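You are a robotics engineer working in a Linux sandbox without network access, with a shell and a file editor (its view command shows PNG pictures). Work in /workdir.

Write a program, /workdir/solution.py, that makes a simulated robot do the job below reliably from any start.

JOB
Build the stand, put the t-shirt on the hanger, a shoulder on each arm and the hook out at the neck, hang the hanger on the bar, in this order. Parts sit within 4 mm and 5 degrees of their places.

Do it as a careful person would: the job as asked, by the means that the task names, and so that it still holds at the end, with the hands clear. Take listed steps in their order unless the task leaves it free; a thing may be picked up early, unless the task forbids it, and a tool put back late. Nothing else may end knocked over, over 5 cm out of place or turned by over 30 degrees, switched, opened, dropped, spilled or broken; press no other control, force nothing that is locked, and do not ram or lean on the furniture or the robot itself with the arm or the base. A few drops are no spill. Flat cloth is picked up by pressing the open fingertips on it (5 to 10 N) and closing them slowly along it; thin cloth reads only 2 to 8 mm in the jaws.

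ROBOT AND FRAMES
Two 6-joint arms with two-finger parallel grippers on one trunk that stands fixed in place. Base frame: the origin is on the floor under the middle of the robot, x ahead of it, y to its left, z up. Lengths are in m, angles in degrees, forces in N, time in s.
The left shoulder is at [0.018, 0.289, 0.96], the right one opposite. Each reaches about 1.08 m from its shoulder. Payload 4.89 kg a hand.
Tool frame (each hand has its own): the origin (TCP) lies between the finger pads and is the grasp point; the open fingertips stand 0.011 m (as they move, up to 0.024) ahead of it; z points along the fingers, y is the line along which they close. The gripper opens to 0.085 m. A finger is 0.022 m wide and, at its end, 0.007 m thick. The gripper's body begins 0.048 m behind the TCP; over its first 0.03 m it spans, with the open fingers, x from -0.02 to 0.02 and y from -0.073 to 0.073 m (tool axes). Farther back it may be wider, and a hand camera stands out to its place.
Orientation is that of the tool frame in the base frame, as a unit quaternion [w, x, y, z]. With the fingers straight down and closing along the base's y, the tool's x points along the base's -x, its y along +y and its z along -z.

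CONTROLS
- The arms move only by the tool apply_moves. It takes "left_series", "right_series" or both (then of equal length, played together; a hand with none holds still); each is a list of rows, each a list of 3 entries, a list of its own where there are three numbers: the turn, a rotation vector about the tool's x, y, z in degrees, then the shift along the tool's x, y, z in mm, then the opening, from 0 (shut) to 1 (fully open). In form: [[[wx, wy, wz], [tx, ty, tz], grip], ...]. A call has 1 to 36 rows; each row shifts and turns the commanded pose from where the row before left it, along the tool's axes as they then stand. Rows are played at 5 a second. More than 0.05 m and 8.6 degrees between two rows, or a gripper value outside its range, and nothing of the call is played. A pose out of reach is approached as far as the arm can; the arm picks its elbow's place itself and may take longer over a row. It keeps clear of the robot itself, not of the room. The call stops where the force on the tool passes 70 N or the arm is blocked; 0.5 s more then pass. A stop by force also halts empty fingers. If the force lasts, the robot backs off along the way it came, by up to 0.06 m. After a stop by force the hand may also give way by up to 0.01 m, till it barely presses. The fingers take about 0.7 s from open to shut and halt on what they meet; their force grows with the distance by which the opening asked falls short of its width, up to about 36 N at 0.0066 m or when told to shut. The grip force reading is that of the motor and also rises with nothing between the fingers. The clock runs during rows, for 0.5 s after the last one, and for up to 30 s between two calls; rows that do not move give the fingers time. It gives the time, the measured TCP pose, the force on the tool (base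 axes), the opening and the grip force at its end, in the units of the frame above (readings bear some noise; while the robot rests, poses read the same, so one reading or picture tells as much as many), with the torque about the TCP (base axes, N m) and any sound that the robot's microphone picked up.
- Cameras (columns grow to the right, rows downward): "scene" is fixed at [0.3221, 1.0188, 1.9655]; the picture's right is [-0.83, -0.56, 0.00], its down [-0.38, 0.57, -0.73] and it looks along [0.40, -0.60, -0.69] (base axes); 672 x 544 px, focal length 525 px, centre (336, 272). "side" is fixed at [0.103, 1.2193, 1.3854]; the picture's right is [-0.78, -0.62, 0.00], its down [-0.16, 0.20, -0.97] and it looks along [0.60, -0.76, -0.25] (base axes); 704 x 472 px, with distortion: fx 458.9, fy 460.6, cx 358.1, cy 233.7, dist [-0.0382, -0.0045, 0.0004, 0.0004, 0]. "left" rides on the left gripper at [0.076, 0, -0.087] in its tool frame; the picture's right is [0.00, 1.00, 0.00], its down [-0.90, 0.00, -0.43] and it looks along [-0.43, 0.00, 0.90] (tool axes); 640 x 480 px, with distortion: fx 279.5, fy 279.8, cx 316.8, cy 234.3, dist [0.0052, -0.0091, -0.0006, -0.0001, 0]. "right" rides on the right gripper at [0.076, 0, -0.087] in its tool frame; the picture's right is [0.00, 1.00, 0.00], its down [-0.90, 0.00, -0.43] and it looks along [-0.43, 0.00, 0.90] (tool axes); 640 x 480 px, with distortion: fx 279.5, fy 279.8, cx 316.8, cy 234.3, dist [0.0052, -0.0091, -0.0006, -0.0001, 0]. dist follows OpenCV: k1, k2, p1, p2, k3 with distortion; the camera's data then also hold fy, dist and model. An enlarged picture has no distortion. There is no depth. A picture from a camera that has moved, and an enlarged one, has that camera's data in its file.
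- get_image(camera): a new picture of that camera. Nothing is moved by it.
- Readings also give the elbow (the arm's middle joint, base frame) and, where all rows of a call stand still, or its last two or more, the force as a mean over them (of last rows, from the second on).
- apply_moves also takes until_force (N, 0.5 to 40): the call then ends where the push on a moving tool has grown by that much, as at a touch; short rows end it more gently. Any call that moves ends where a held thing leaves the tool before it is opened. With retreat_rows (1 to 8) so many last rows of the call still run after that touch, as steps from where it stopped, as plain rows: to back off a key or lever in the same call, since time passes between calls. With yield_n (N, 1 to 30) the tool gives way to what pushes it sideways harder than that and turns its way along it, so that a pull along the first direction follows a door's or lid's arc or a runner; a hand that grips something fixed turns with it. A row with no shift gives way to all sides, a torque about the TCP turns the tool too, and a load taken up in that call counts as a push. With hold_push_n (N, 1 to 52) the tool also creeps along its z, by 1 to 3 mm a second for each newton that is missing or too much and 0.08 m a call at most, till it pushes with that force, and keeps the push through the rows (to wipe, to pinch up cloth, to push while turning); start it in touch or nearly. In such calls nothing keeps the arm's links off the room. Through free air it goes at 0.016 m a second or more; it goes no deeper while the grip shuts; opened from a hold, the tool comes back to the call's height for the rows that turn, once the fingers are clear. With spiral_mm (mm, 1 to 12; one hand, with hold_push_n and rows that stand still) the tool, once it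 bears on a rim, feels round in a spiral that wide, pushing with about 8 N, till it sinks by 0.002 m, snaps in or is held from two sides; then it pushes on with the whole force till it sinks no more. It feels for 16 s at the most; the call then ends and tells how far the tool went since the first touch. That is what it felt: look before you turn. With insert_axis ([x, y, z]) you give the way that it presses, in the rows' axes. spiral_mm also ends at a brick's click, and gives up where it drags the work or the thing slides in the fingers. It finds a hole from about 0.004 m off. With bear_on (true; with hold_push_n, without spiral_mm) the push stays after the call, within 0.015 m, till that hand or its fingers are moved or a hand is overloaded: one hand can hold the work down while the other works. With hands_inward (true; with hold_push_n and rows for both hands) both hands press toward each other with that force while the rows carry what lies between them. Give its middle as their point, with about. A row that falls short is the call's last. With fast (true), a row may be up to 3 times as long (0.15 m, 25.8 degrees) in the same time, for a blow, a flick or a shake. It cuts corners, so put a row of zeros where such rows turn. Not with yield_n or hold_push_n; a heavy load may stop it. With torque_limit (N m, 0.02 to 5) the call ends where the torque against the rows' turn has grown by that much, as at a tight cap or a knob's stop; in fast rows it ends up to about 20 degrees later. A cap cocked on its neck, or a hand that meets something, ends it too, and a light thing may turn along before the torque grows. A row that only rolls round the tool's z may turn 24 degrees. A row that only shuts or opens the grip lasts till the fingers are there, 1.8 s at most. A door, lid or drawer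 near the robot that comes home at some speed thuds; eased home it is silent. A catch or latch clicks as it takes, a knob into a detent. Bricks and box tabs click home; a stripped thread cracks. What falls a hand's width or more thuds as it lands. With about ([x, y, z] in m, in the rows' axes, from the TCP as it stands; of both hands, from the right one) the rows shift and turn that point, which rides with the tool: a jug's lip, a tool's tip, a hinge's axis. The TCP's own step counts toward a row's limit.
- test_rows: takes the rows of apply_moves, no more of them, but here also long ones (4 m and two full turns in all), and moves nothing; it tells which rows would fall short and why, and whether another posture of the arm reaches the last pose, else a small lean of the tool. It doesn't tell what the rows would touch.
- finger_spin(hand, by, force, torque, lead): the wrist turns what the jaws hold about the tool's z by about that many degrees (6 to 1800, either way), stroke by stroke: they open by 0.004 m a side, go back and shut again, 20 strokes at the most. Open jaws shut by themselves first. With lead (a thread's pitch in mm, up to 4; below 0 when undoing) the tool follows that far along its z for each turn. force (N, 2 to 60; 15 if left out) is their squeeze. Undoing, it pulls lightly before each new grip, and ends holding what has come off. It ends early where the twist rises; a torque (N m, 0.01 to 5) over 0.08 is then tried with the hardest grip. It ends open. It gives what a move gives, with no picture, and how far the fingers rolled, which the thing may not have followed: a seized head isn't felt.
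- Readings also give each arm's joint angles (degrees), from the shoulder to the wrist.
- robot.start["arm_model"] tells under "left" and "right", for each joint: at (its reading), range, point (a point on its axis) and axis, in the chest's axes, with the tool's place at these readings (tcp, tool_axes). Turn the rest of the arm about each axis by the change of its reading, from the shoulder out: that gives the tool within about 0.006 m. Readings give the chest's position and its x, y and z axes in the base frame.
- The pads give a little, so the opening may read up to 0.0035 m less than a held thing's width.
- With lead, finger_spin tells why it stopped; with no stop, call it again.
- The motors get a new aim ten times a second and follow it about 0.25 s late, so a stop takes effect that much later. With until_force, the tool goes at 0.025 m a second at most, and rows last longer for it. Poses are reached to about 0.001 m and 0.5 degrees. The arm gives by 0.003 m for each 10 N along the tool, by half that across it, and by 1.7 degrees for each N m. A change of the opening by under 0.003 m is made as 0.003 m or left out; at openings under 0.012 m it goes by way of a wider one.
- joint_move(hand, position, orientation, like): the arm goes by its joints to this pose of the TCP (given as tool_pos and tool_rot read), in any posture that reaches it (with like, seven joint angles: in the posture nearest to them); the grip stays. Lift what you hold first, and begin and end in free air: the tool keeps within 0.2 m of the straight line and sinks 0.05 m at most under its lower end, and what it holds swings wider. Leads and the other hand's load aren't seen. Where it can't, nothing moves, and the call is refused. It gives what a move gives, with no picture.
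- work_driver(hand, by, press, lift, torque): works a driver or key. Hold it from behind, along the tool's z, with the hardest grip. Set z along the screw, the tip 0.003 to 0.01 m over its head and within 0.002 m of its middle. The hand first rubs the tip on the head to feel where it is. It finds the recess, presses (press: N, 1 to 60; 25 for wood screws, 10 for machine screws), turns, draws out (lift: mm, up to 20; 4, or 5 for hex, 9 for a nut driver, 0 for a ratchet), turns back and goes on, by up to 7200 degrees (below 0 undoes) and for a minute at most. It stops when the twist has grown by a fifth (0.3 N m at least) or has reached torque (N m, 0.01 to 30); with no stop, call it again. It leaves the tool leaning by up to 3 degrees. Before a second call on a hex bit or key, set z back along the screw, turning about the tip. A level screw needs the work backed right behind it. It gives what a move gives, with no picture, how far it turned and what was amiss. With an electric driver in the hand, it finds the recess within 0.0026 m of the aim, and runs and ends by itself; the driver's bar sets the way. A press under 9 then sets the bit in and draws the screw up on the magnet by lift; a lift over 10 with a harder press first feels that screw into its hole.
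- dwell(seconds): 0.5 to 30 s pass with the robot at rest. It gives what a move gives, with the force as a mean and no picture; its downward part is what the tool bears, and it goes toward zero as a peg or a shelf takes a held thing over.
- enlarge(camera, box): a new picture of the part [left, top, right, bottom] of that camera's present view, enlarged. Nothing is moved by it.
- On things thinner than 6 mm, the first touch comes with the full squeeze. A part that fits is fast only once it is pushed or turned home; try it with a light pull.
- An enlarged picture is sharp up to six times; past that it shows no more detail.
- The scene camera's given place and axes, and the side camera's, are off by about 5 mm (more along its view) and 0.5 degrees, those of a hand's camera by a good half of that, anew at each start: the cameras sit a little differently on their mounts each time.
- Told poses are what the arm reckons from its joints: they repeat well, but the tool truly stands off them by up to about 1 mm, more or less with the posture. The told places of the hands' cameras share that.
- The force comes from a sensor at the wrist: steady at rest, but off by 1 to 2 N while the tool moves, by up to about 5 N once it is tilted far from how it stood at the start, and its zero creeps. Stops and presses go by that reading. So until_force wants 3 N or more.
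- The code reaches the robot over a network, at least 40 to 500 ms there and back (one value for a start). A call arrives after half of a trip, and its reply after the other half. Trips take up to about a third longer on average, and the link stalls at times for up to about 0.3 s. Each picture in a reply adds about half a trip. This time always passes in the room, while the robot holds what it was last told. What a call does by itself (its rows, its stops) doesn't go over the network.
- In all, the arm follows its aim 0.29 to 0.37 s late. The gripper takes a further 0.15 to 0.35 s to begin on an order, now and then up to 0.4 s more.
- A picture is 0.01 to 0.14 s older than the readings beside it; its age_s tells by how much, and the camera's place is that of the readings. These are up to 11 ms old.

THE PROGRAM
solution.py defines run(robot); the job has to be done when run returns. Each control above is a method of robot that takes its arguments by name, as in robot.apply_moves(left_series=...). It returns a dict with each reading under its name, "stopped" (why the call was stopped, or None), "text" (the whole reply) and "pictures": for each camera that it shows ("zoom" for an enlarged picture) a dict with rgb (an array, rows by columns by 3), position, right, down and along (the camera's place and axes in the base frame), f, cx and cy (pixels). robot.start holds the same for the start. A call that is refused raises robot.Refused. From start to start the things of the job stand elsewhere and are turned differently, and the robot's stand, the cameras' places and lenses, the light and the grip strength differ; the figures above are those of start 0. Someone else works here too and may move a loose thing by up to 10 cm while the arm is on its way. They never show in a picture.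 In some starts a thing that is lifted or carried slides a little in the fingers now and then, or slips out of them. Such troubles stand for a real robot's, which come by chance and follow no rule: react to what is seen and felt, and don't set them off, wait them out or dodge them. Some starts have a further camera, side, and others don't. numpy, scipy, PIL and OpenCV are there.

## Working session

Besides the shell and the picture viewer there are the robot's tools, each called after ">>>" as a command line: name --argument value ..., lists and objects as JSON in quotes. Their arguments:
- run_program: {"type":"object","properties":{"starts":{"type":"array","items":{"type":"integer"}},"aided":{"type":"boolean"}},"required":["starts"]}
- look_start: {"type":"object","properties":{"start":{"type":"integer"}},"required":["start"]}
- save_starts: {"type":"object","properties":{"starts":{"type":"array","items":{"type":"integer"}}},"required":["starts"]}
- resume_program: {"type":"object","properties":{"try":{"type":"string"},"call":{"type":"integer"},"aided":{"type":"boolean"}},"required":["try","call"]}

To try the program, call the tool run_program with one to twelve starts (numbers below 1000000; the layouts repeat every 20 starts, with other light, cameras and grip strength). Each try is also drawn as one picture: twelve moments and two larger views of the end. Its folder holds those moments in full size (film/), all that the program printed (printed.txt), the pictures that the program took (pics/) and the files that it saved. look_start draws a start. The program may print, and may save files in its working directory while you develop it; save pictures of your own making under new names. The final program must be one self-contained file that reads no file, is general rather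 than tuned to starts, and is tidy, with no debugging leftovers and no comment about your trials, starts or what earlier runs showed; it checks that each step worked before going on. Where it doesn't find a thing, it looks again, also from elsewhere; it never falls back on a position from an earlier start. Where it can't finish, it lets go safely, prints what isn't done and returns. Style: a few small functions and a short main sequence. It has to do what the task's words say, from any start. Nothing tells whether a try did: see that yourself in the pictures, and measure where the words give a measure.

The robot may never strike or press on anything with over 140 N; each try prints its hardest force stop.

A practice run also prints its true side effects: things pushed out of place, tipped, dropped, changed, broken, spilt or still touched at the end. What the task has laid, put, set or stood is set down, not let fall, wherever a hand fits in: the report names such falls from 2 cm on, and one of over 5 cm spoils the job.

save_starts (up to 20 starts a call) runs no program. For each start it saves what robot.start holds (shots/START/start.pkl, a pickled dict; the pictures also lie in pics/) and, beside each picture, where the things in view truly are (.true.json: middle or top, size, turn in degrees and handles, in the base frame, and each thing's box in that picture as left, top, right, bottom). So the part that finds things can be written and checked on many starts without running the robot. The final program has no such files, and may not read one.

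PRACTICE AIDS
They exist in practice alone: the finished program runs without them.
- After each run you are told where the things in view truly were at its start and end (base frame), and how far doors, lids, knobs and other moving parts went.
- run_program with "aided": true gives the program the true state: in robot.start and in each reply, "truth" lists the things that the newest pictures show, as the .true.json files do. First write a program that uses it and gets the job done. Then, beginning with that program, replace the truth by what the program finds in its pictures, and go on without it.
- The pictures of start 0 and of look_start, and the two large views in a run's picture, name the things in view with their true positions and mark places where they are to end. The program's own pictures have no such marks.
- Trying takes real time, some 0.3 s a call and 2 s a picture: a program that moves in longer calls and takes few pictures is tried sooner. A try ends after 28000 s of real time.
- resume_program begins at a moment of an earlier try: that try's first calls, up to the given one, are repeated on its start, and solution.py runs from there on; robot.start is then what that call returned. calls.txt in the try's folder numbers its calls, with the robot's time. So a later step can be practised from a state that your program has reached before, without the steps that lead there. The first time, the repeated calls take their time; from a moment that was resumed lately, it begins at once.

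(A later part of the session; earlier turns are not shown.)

```bash
cd /workdir && ls shots/0 shots/0/pics; cat shots/0/pics/*scene.true.json | head -c 7000; echo; ls runs; cat dev/lib.py; cat dev/fake.py
```

```text
shots/0:
pics
start.pkl

shots/0/pics:
000_left.json
000_left.png
000_left.true.json
000_right.json
000_right.png
000_right.true.json
000_scene.json
000_scene.png
000_scene.true.json
000_side.json
000_side.png
000_side.true.json
{"time_s": 0.0, "things": [{"name": "rail base", "centre": [0.857, 0.092, 0.751], "size": [0.44, 0.26, 0.062], "yaw": -95.0, "tilt": 0, "foot_top_z": [0.72, 0.782], "box": [278, 272, 431, 400]}, {"name": "steel tube", "centre": [0.738, -0.258, 0.746], "size": [0.016, 0.016, 0.335], "yaw": -75.0, "tilt": 90, "foot_top_z": [0.737, 0.755], "box": [394, 262, 494, 288]}, {"name": "steel tube", "centre": [0.761, -0.339, 0.746], "size": [0.016, 0.016, 0.335], "yaw": -75.0, "tilt": 90, "foot_top_z": [0.737, 0.755], "box": [400, 247, 496, 271]}, {"name": "tube joiner", "centre": [0.641, -0.144, 0.758], "size": [0.025, 0.025, 0.076], "yaw": 121.0, "tilt": 0, "foot_top_z": [0.72, 0.796], "box": [450, 293, 462, 315]}, {"name": "side hook", "centre": [0.751, 0.409, 0.731], "size": [0.077, 0.027, 0.023], "yaw": 107.0, "tilt": 2, "foot_top_z": [0.718, 0.743], "box": [322, 408, 335, 433]}, {"name": "post head", "centre": [0.58, 0.334, 0.756], "size": [0.025, 0.025, 0.072], "yaw": -23.0, "tilt": 0, "foot_top_z": [0.72, 0.792], "box": [394, 419, 405, 440]}, {"name": "steel tube", "centre": [0.75, -0.299, 0.746], "size": [0.016, 0.016, 0.335], "yaw": -75.0, "tilt": 90, "foot_top_z": [0.737, 0.755], "box": [397, 254, 495, 279]}, {"name": "steel tube", "centre": [0.772, -0.38, 0.746], "size": [0.016, 0.016, 0.335], "yaw": -75.0, "tilt": 90, "foot_top_z":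 [0.737, 0.755], "box": [402, 239, 498, 263]}, {"name": "tube joiner", "centre": [0.595, -0.09, 0.758], "size": [0.025, 0.025, 0.076], "yaw": 6.0, "tilt": 0, "foot_top_z": [0.72, 0.796], "box": [456, 310, 469, 332]}, {"name": "side hook", "centre": [0.598, 0.137, 0.731], "size": [0.077, 0.027, 0.023], "yaw": -121.0, "tilt": 2, "foot_top_z": [0.718, 0.743], "box": [414, 370, 439, 386]}, {"name": "post head", "centre": [0.575, 0.261, 0.756], "size": [0.025, 0.025, 0.072], "yaw": 61.0, "tilt": 0, "foot_top_z": [0.72, 0.792], "box": [409, 399, 420, 420]}, {"name": "top bar", "centre": [0.783, -0.42, 0.746], "size": [0.427, 0.027, 0.016], "yaw": 15.0, "tilt": 8, "foot_top_z": [0.736, 0.756], "box": [393, 228, 512, 260]}, {"name": "end knob", "centre": [0.626, 0.056, 0.732], "size": [0.025, 0.025, 0.032], "yaw": 62.0, "tilt": 85, "foot_top_z": [0.718, 0.746], "box": [424, 348, 436, 359]}, {"name": "end knob", "centre": [0.639, 0.269, 0.732], "size": [0.025, 0.025, 0.032], "yaw": 76.0, "tilt": 85, "foot_top_z": [0.718, 0.746], "box": [384, 398, 397, 411]}, {"name": "t-shirt", "centre": [0.629, 0.54, 0.755], "corners": [[0.532, 0.633, 0.734], [0.536, 0.516, 0.745], [0.648, 0.42, 0.723], [0.738, 0.557, 0.723]], "top_z": 0.824, "own_corners": [[0.596, 0.523, 0.734], [0.562, 0.552, 0.721], [0.607, 0.495, 0.721], [0.542, 0.607, 0.721]], "lies_open": 0.15, "neck": [0.671, 0.555, 0.722], "box": [298, 441, 382, 544]}, {"name": "hanger", "centre": [0.955, 0.56, 0.742], "size": [0.367, 0.005, 0.198], "yaw": -83.0, "tilt": 90, "foot_top_z": [0.74, 0.745], "box": [197, 382, 295, 501]}]}
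002_start13
003_start13
004_start13
005_start13
005_start19
005_start6
005_start7
006_start0
006_start11
006_start14
007_start0
007_start14
008_start13
008_start18
009_start15
009_start18
010_start0
010_start11
010_start13
010_start15
010_start18
011_start0
011_start11
011_start13
011_start14
011_start15
011_start16
011_start18
012_start11
012_start13
012_start14
012_start15
012_start16
012_start18
013_start11
014_start11
015_start0
015_start11
015_start13
015_start14
015_start15
015_start16
015_start18
016_start0
016_start10
016_start11
016_start13
016_start14
016_start15
016_start16
016_start18
017_start0
017_start1
017_start10
017_start11
017_start12
017_start13
017_start14
017_start15
017_start16
017_start18
017_start3
017_start5
import glob
for f in sorted(glob.glob('/workdir/src/[a-y]_*.py')): exec(compile(open(f).read(),f,'exec'))
import json, pickle, os, sys
np.set_printoptions(precision=4,suppress=True,linewidth=180)
def loadpic(path):
    p=json.load(open(path[:-4]+'.json')); p={k:(np.array(v) if isinstance(v,list) else v) for k,v in p.items()}
    p['rgb']=cv2.imread(path)[...,::-1].copy(); return p
def wr(name,im,gamma=1):
    im=np.asarray(im)
    if im.dtype==bool: im=im*255
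    if gamma!=1: im=255*(im/255.)**gamma
    im=np.clip(im,0,255).astype(np.uint8)
    cv2.imwrite(name,im[...,::-1] if im.ndim==3 else im)
def ortho(pic,centre,size,z,px=0.0005,yaw=0):
    """top view: image up = +x (rotated by yaw), image left = +y"""
    nx,ny=int(size[0]/px),int(size[1]/px)
    i,j=np.mgrid[:nx,:ny]
    P=np.array([centre[0],centre[1],z])+((nx/2-i)*px)[...,None]*heading(yaw)+((ny/2-j)*px)[...,None]*heading(yaw+90)
    uv=project(pic,P).astype(np.float32)
    return cv2.remap(pic['rgb'],uv[...,0],uv[...,1],cv2.INTER_CUBIC)
"""kinematic dry run of solution.py: python3 dev/fake.py START"""
import sys,pickle,json,glob,numpy as np,os
src=open('/workdir/solution.py').read(); G={}; exec(compile(src,'solution.py','exec'),G)
from scipy.spatial.transform import Rotation
if 'dark_hole' in G:
    def dh(pic):
        m=np.zeros((480,640),bool); m[240,320]=1; return m
    G['dark_hole']=dh; G['meet']=lambda l: np.array([0.58+float(os.environ.get('DX',0)),0.07,1.25])
os.makedirs('/tmp/fk',exist_ok=True); os.chdir('/tmp/fk')
class Fake:
    class Refused(Exception): pass
    def __init__(s,n):
        s.n=n
        s.start=pickle.load(open(f'/workdir/shots/{n}/start.pkl','rb'))
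        th={}
        for f in glob.glob(f'/workdir/shots/{n}/pics/*.true.json'):
            for x in json.load(open(f))['things']: th[(x['name'],tuple(x['centre']))]=x
        s.start['truth']=list(th.values()); s.now=dict(s.start)
        for t in s.start['truth']:
            if t['name']=='t-shirt': t['neck']=[0.627,0.178,1.085]
        s.T={h:G['Rig'](s).pose(h) for h in ('left','right')}
    def apply_moves(s,**a):
        for h in s.T:
            for w,t,g in a.get(h+'_series',[]):
                assert np.linalg.norm(w)<8.6*(3 if a.get('fast') else 1)+1e-6 and np.linalg.norm(t)<50*(3 if a.get('fast') else 1)+1e-6
                s.T[h]=s.T[h]@G['frame'](np.array(t)/1000,Rotation.from_rotvec(np.radians(w)).as_matrix())
                s.now[h+'_finger_gap']=max(0.002,g*0.085)
            q=G['joints_for'](h,s.T[h])
            if G['slack'](q)<0: sys.stderr.write(f'{s.n} {h} t={s.now["clock"]} bad {q}\n')
            x,y,z,w=Rotation.from_matrix(s.T[h][:3,:3]).as_quat()
            s.now[h+'_tool_rot']=[w,x,y,z]; s.now[h+'_tool_pos']=list(s.T[h][:3,3])
            if q is not None: s.now[h+'_joint angles']=list(np.insert(q,2,0))
        s.now['clock']=round(s.now['clock']+0.7+0.2*max(len(a.get(h+'_series',[])) for h in s.T),1)
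        return dict(s.now)
        
    def dwell(s,seconds): s.now['clock']+=seconds; return dict(s.now)
    def get_image(s,camera):
        if False and s.now['right_tool_pos'][2]<0.96:
            b=[t for t in s.start['truth'] if t['name']=='rail base'][0]['centre']
            for t in s.start['truth']:
                if t['name']=='t-shirt': t['neck']=[G['EDGE'][s.n%20]+0.035,b[1],0.722]
        s.now['right_force']=[0,18,0]
        return dict(s.now,pictures=s.start['pictures'])
    def enlarge(s,camera,box): return dict(s.now,pictures={'zoom':s.start['pictures'][camera]})
np.set_printoptions(precision=3,suppress=True,linewidth=200)
for n in sys.argv[1:]:
    import io,contextlib,traceback
    buf=io.StringIO(); r=Fake(int(n))
    try:
        with contextlib.redirect_stdout(buf): G['run'](r)
        print(n,'ok',r.now['clock'])
    except Exception as e:
        print(n,buf.getvalue()[-200:]); tb=traceback.extract_tb(e.__traceback__); print(" > ".join(f"{f.name}:{f.lineno}" for f in tb[1:]), repr(e)[:200])
```

View /workdir/start0/pics/000_scene.png

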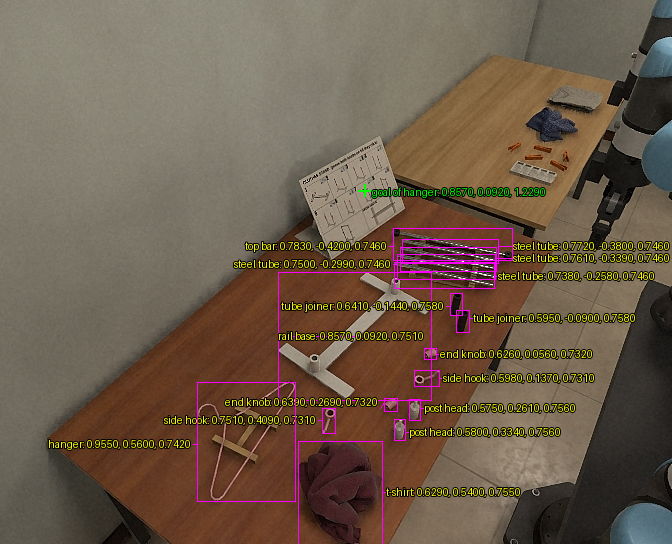

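```bash
cd /workdir && ls runs/002_start13 runs/002_start13/pics runs/003_start13 runs/003_start13/pics runs/004_start13 runs/005_start13 runs/005_start13/pics pics exp dev| head -150
```

```text
dev:
fake.py
g.sh
kin.py
lib.py
m.png
m2.png
mont.py
scenes0.png
scenes1.png
t1.py

exp:
common.py
look1.py
sh1.py
sh10.py
sh11.py
sh12.py
sh2.py
sh3.py
sh4.py
sh5.py
sh6.py
sh7.py
sh8.py
sh9.py

pics:

runs/002_start13:
calls.txt
film.png
pics
printed.txt
solution.py

runs/002_start13/pics:
001_zoom.png

runs/003_start13:
calls.txt
film.png
printed.txt
solution.py

runs/004_start13:
calls.txt
film.png
printed.txt
solution.py

runs/005_start13:
calls.txt
film.png
printed.txt
r.png
solution.pyls: cannot access 'runs/003_start13/pics': No such file or directory
ls: cannot access 'runs/005_start13/pics': No such file or directory
```

```bash
cd /workdir && ls -R runs/002_start13 runs/003_start13 | head -60; ls runs/017_start18 runs/017_start18/* | head -80; cat exp/look1.py; ls /tmp/*.png | head -50
```

```text
runs/002_start13:
calls.txt
film.png
pics
printed.txt
solution.py

runs/002_start13/pics:
001_zoom.png

runs/003_start13:
calls.txt
film.png
printed.txt
solution.py
runs/017_start18/a.png
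runs/017_start18/b.png
runs/017_start18/c.png
runs/017_start18/calls.txt
runs/017_start18/d.png
runs/017_start18/e.png
runs/017_start18/el.png
runs/017_start18/es.png
runs/017_start18/f.png
runs/017_start18/film.png
runs/017_start18/fl.png
runs/017_start18/fs.png
runs/017_start18/g.png
runs/017_start18/gl.png
runs/017_start18/gs.png
runs/017_start18/h.png
runs/017_start18/hl.png
runs/017_start18/hs.png
runs/017_start18/i0.png
runs/017_start18/i0l.png
runs/017_start18/i0s.png
runs/017_start18/i1.png
runs/017_start18/i1l.png
runs/017_start18/i1s.png
runs/017_start18/i2.png
runs/017_start18/i2l.png
runs/017_start18/i2s.png
runs/017_start18/i3.png
runs/017_start18/i3l.png
runs/017_start18/i3s.png
runs/017_start18/i4.png
runs/017_start18/i4l.png
runs/017_start18/i4s.png
runs/017_start18/i5.png
runs/017_start18/i5l.png
runs/017_start18/i5s.png
runs/017_start18/i6.png
runs/017_start18/i6l.png
runs/017_start18/i6s.png
runs/017_start18/i7.png
runs/017_start18/i7l.png
runs/017_start18/i7s.png
runs/017_start18/log.txt
runs/017_start18/printed.txt
runs/017_start18/solution.py
runs/017_start18/y.png
runs/017_start18/yl.png
runs/017_start18/ys.png
runs/017_start18/z.png
runs/017_start18/zl.png
runs/017_start18/zs.png

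runs/017_start18:
a.png
b.png
c.png
calls.txt
d.png
e.png
el.png
es.png
f.png
film
film.png
fl.png
fs.png
g.png
gl.png
gs.png
h.png
hl.png
hs.png
i0.png
i0l.png
i0s.png
i1.png
i1l.png
i1s.png
i2.png
i2l.png
def view(rig, hand, target, dist, yaw, down, zoom=4):
    """camera at dist from target looking along heading yaw, pitched down by `down`"""
    al = heading(yaw)*np.cos(np.radians(down)) - Z*np.sin(np.radians(down))
    T = tool([0,0,0], yaw, 90-down-25.4+12)
    cam = np.array(target) - dist*al
    T[:3,3] = cam - T[:3,:3]@np.array([0.076,0,-0.087])
    print('q', joints_for(hand,T), 'tcp', T[:3,3])
    t=time.time()
    up = shifted(rig.pose(hand), Z*max(0,1.0-rig.pose(hand)[2,3]))
    s=rig.go(hand,[up,shifted(T,Z*max(0,1.0-T[2,3])),T], rest=1)
    print(s, 'err', (rig.pose(hand)[:3,3]-T[:3,3]).round(4), angle_between(T,rig.pose(hand)), rig.now[hand+'_tool_rot'], time.time()-t)
    p=rig.pic if False else None
    w,h=640/zoom/2,480/zoom/2
    pos=rig.pose(hand)@np.array([0.076,0,-0.087,1]); R=rig.pose(hand)[:3,:3]
    d=R.T@(np.array(target)-pos[:3]); u=316.8+279.5*d[1]/(d@[-.43,0,.903]); v=234.3+279.5*(d@[-.903,0,-.43])/(d@[-.43,0,.903])
    t=time.time()
    rig.picture(hand,[u-w,v-h,u+w,v+h]); print('pic',time.time()-t)
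import time
def run(robot):
    rig=Rig(robot)
    th=robot.start['truth']
    get=lambda n:[t['centre'] for t in th if t['name']==n]
    rig.picture('scene')
    view(rig,'right',get('tube joiner')[0],.2,0,88,5)
    view(rig,'right',get('tube joiner')[0],.25,0,45,4)
    view(rig,'right',get('post head')[1],.2,0,88,5)
    view(rig,'right',get('post head')[1],.25,0,45,4)
    view(rig,'right',get('end knob')[1],.2,0,88,6)
    view(rig,'right',get('end knob')[1],.25,60,45,6)
    view(rig,'right',get('end knob')[0],.25,60,45,6)
    view(rig,'right',get('side hook')[1],.2,0,88,4)
    view(rig,'right',get('side hook')[1],.25,60,45,5)
    view(rig,'right',[0.924,-0.267,0.77],.22,0,85,5)
    view(rig,'right',[0.924,-0.267,0.77],.25,0,45,4)
    view(rig,'right',[0.70,-0.49,0.746],.22,0,85,4)
    view(rig,'right',[0.75,-0.46,0.746],.3,0,45,2)
    view(rig,'right',[0.88,-0.46,0.746],.35,0,75,1.2)
    view(rig,'left',get('hanger')[0],.35,0,65,1.5)
    view(rig,'left',get('t-shirt')[0],.35,0,88,2)
    rig.picture('left'); rig.picture('scene'); rig.picture('side')
/tmp/m1.png
/tmp/m2.png
```

View /workdir/dev/scenes0.png

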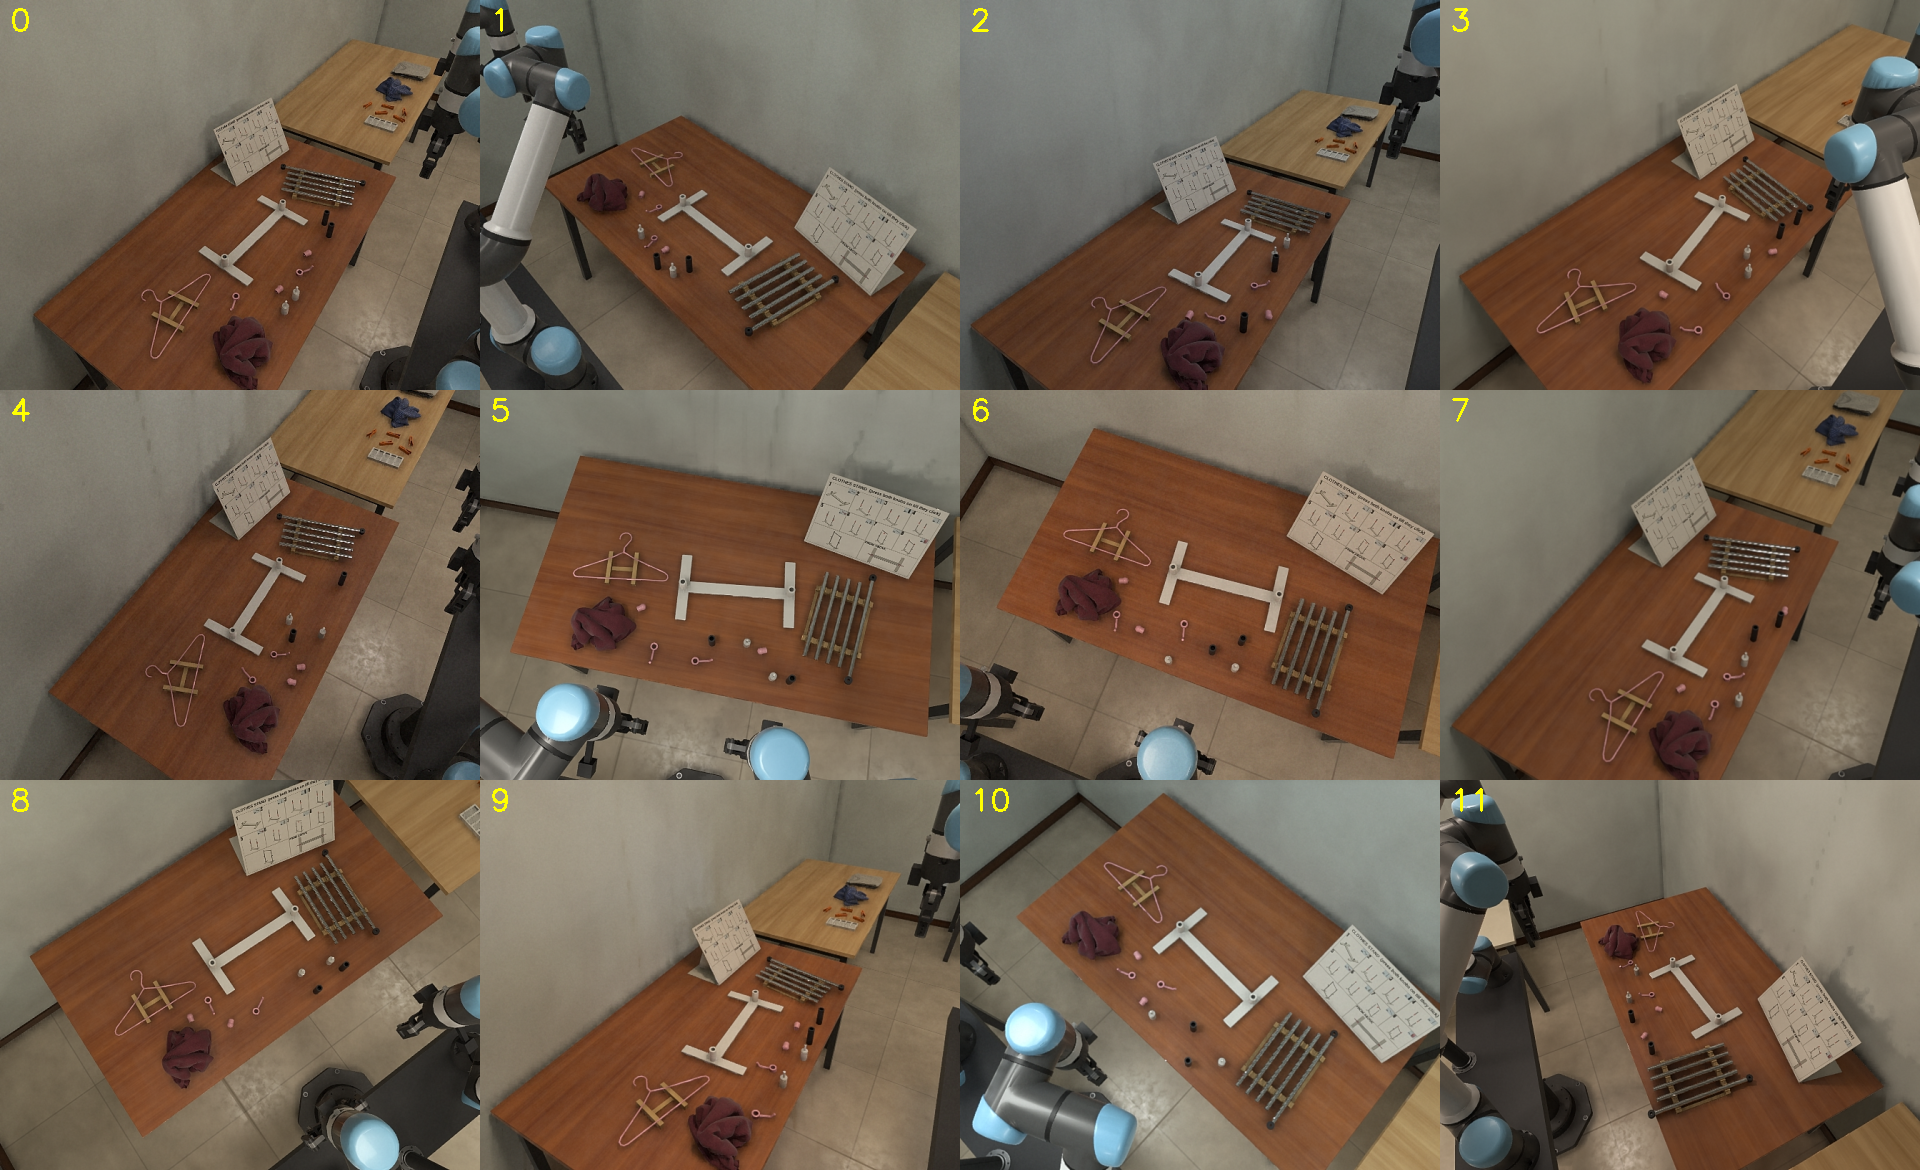

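```bash
cd /workdir && python3 -c "
import cv2; print(cv2.__version__, hasattr(cv2,'SIFT_create'))
import scipy; print(scipy.__version__)
import json,glob,numpy as np
for n in range(20):
    th={}
    for f in glob.glob(f'shots/{n}/pics/*.true.json'):
        for x in json.load(open(f))['things']: th[(x['name'],tuple(x['centre']))]=x
    s=''
    for nm,k in (('rail base','B'),('tube joiner','J'),('post head','P'),('side hook','H'),('end knob','K'),('top bar','T')):
        s+=' '+k+''.join('(%.2f,%.2f)'%tuple(x['centre'][:2]) for x in th.values() if x['name']==nm)
    print(n,s,[x['yaw'] for x in th.values() if x['name']=='top bar'])
"; cat dev/g.sh dev/mont.py
```

```text
4.12.0 True
1.16.1
0  B(0.86,0.09) J(0.64,-0.14)(0.59,-0.09) P(0.58,0.33)(0.57,0.26) H(0.75,0.41)(0.60,0.14) K(0.63,0.06)(0.64,0.27) T(0.78,-0.42) [15.0]
1  B(0.85,-0.19) J(0.55,-0.19)(0.63,-0.28) P(0.60,-0.01)(0.57,-0.26) H(0.74,0.08)(0.61,-0.07) K(0.75,0.19)(0.62,-0.14) T(0.79,-0.67) [-10.0]
2  B(0.88,-0.07) J(0.65,0.21)(0.68,-0.11) P(0.70,-0.27)(0.70,-0.16) H(0.75,0.22)(0.69,-0.00) K(0.60,0.12)(0.82,0.26) T(0.81,-0.55) [3.0]
3  B(0.86,0.04) J(0.61,-0.31)(0.61,-0.20) P(0.65,-0.03)(0.59,0.04) H(0.60,0.35)(0.62,0.17) K(0.59,-0.11)(0.76,0.33) T(0.80,-0.43) [-9.0]
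4  B(0.90,0.05) J(0.69,0.14)(0.63,-0.21) P(0.74,0.08)(0.60,0.07) H(0.77,0.36)(0.70,0.22) K(0.61,0.30)(0.61,0.23) T(0.85,-0.47) [17.0]
5  B(0.91,-0.02) J(0.69,0.03)(0.61,-0.26) P(0.61,-0.20)(0.71,-0.09) H(0.61,0.24)(0.62,0.06) K(0.70,-0.15)(0.77,0.32) T(0.85,-0.49) [-8.0]
6  B(0.95,-0.07) J(0.76,-0.20)(0.69,-0.11) P(0.67,-0.20)(0.61,0.02) H(0.68,0.26)(0.73,0.01) K(0.83,0.29)(0.68,0.16) T(0.82,-0.52) [-2.0]
7  B(0.91,-0.09) J(0.69,-0.11)(0.63,-0.22) P(0.63,0.16)(0.68,0.01) H(0.69,0.23)(0.69,0.08) K(0.83,0.21)(0.64,-0.29) T(0.90,-0.56) [18.0]
8  B(0.90,-0.04) J(0.58,-0.12)(0.59,-0.26) P(0.67,-0.11)(0.64,-0.23) H(0.78,0.26)(0.67,0.11) K(0.79,0.35)(0.67,0.24) T(0.83,-0.49) [-7.0]
9  B(0.92,-0.06) J(0.63,-0.27)(0.62,-0.13) P(0.63,0.12)(0.61,-0.04) H(0.64,0.27)(0.72,0.07) K(0.69,-0.06)(0.70,-0.19) T(0.81,-0.56) [-9.0]
10  B(0.91,-0.04) J(0.57,-0.22)(0.67,-0.15) P(0.60,-0.01)(0.65,-0.31) H(0.65,0.19)(0.72,0.04) K(0.73,0.21)(0.62,0.06) T(0.80,-0.56) [4.0]
11  B(0.90,-0.02) J(0.58,-0.05)(0.60,-0.23) P(0.69,0.21)(0.60,0.07) H(0.66,0.29)(0.69,0.06) K(0.71,-0.04)(0.60,-0.15) T(0.71,-0.49) [-5.0]
12  B(0.89,0.00) J(0.67,-0.08)(0.57,-0.28) P(0.71,0.10)(0.62,-0.15) H(0.58,0.19)(0.62,0.07) K(0.73,0.28)(0.70,0.00) T(0.77,-0.51) [-8.0]
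13  B(0.93,-0.07) J(0.69,-0.36)(0.67,-0.18) P(0.76,0.03)(0.66,-0.29) H(0.69,0.15)(0.68,-0.06) K(0.59,-0.07)(0.70,-0.11) T(0.89,-0.55) [-16.0]
14  B(0.90,0.08) J(0.71,-0.13)(0.67,0.27) P(0.65,-0.04)(0.63,0.10) H(0.65,0.34)(0.65,0.17) K(0.67,0.01)(0.57,0.17) T(0.84,-0.40) [-7.0]
15  B(0.93,-0.03) J(0.63,-0.34)(0.60,0.05) P(0.62,-0.11)(0.64,0.22) H(0.75,0.07)(0.66,-0.02) K(0.73,-0.11)(0.58,0.15) T(0.78,-0.54) [-19.0]
16  B(0.92,0.01) J(0.61,-0.15)(0.71,-0.15) P(0.63,0.00)(0.67,-0.06) H(0.58,0.13)(0.70,0.04) K(0.74,0.28)(0.71,0.19) T(0.76,-0.47) [-9.0]
17  B(0.91,-0.02) J(0.59,-0.05)(0.63,-0.28) P(0.68,-0.21)(0.59,0.00) H(0.62,0.18)(0.64,0.01) K(0.70,0.29)(0.69,-0.07) T(0.81,-0.51) [-19.0]
18  B(0.92,-0.05) J(0.71,-0.06)(0.63,-0.10) P(0.61,0.11)(0.58,0.17) H(0.76,0.23)(0.67,0.03) K(0.58,0.29)(0.64,-0.16) T(0.77,-0.53) [-6.0]
19  B(0.94,-0.06) J(0.66,-0.29)(0.74,-0.32) P(0.72,-0.18)(0.74,-0.09) H(0.73,0.16)(0.72,0.09) K(0.61,0.08)(0.74,-0.03) T(0.90,-0.55) [-17.0]
#!/bin/bash
# montage with gamma: g.sh cols width files -> /tmp/m1.png
python3 /workdir/dev/mont.py /tmp/m1.png "$@"
python3 -c "
import cv2,numpy as np
im=cv2.imread('/tmp/m1.png'); cv2.imwrite('/tmp/m1.png',(255*(im/255.)**0.6).astype(np.uint8))"
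#!/usr/bin/env python3
import sys,cv2,numpy as np,os
out=sys.argv[1]; cols=int(sys.argv[2]); w=int(sys.argv[3]); fs=sys.argv[4:]
h=int(w*0.75)
ims=[]
for f in fs:
    im=cv2.imread(f); s=min(w/im.shape[1],h/im.shape[0])
    im=cv2.resize(im,None,fx=s,fy=s,interpolation=cv2.INTER_AREA)
    c=np.zeros((h,w,3),np.uint8); c[:im.shape[0],:im.shape[1]]=im[:h,:w]
    cv2.putText(c,os.path.basename(f)[:-4],(4,14),0,0.45,(0,255,255),1)
    ims.append(c)
while len(ims)%cols: ims.append(ims[0]*0)
cv2.imwrite(out,np.vstack([np.hstack(ims[i:i+cols]) for i in range(0,len(ims),cols)]))
```

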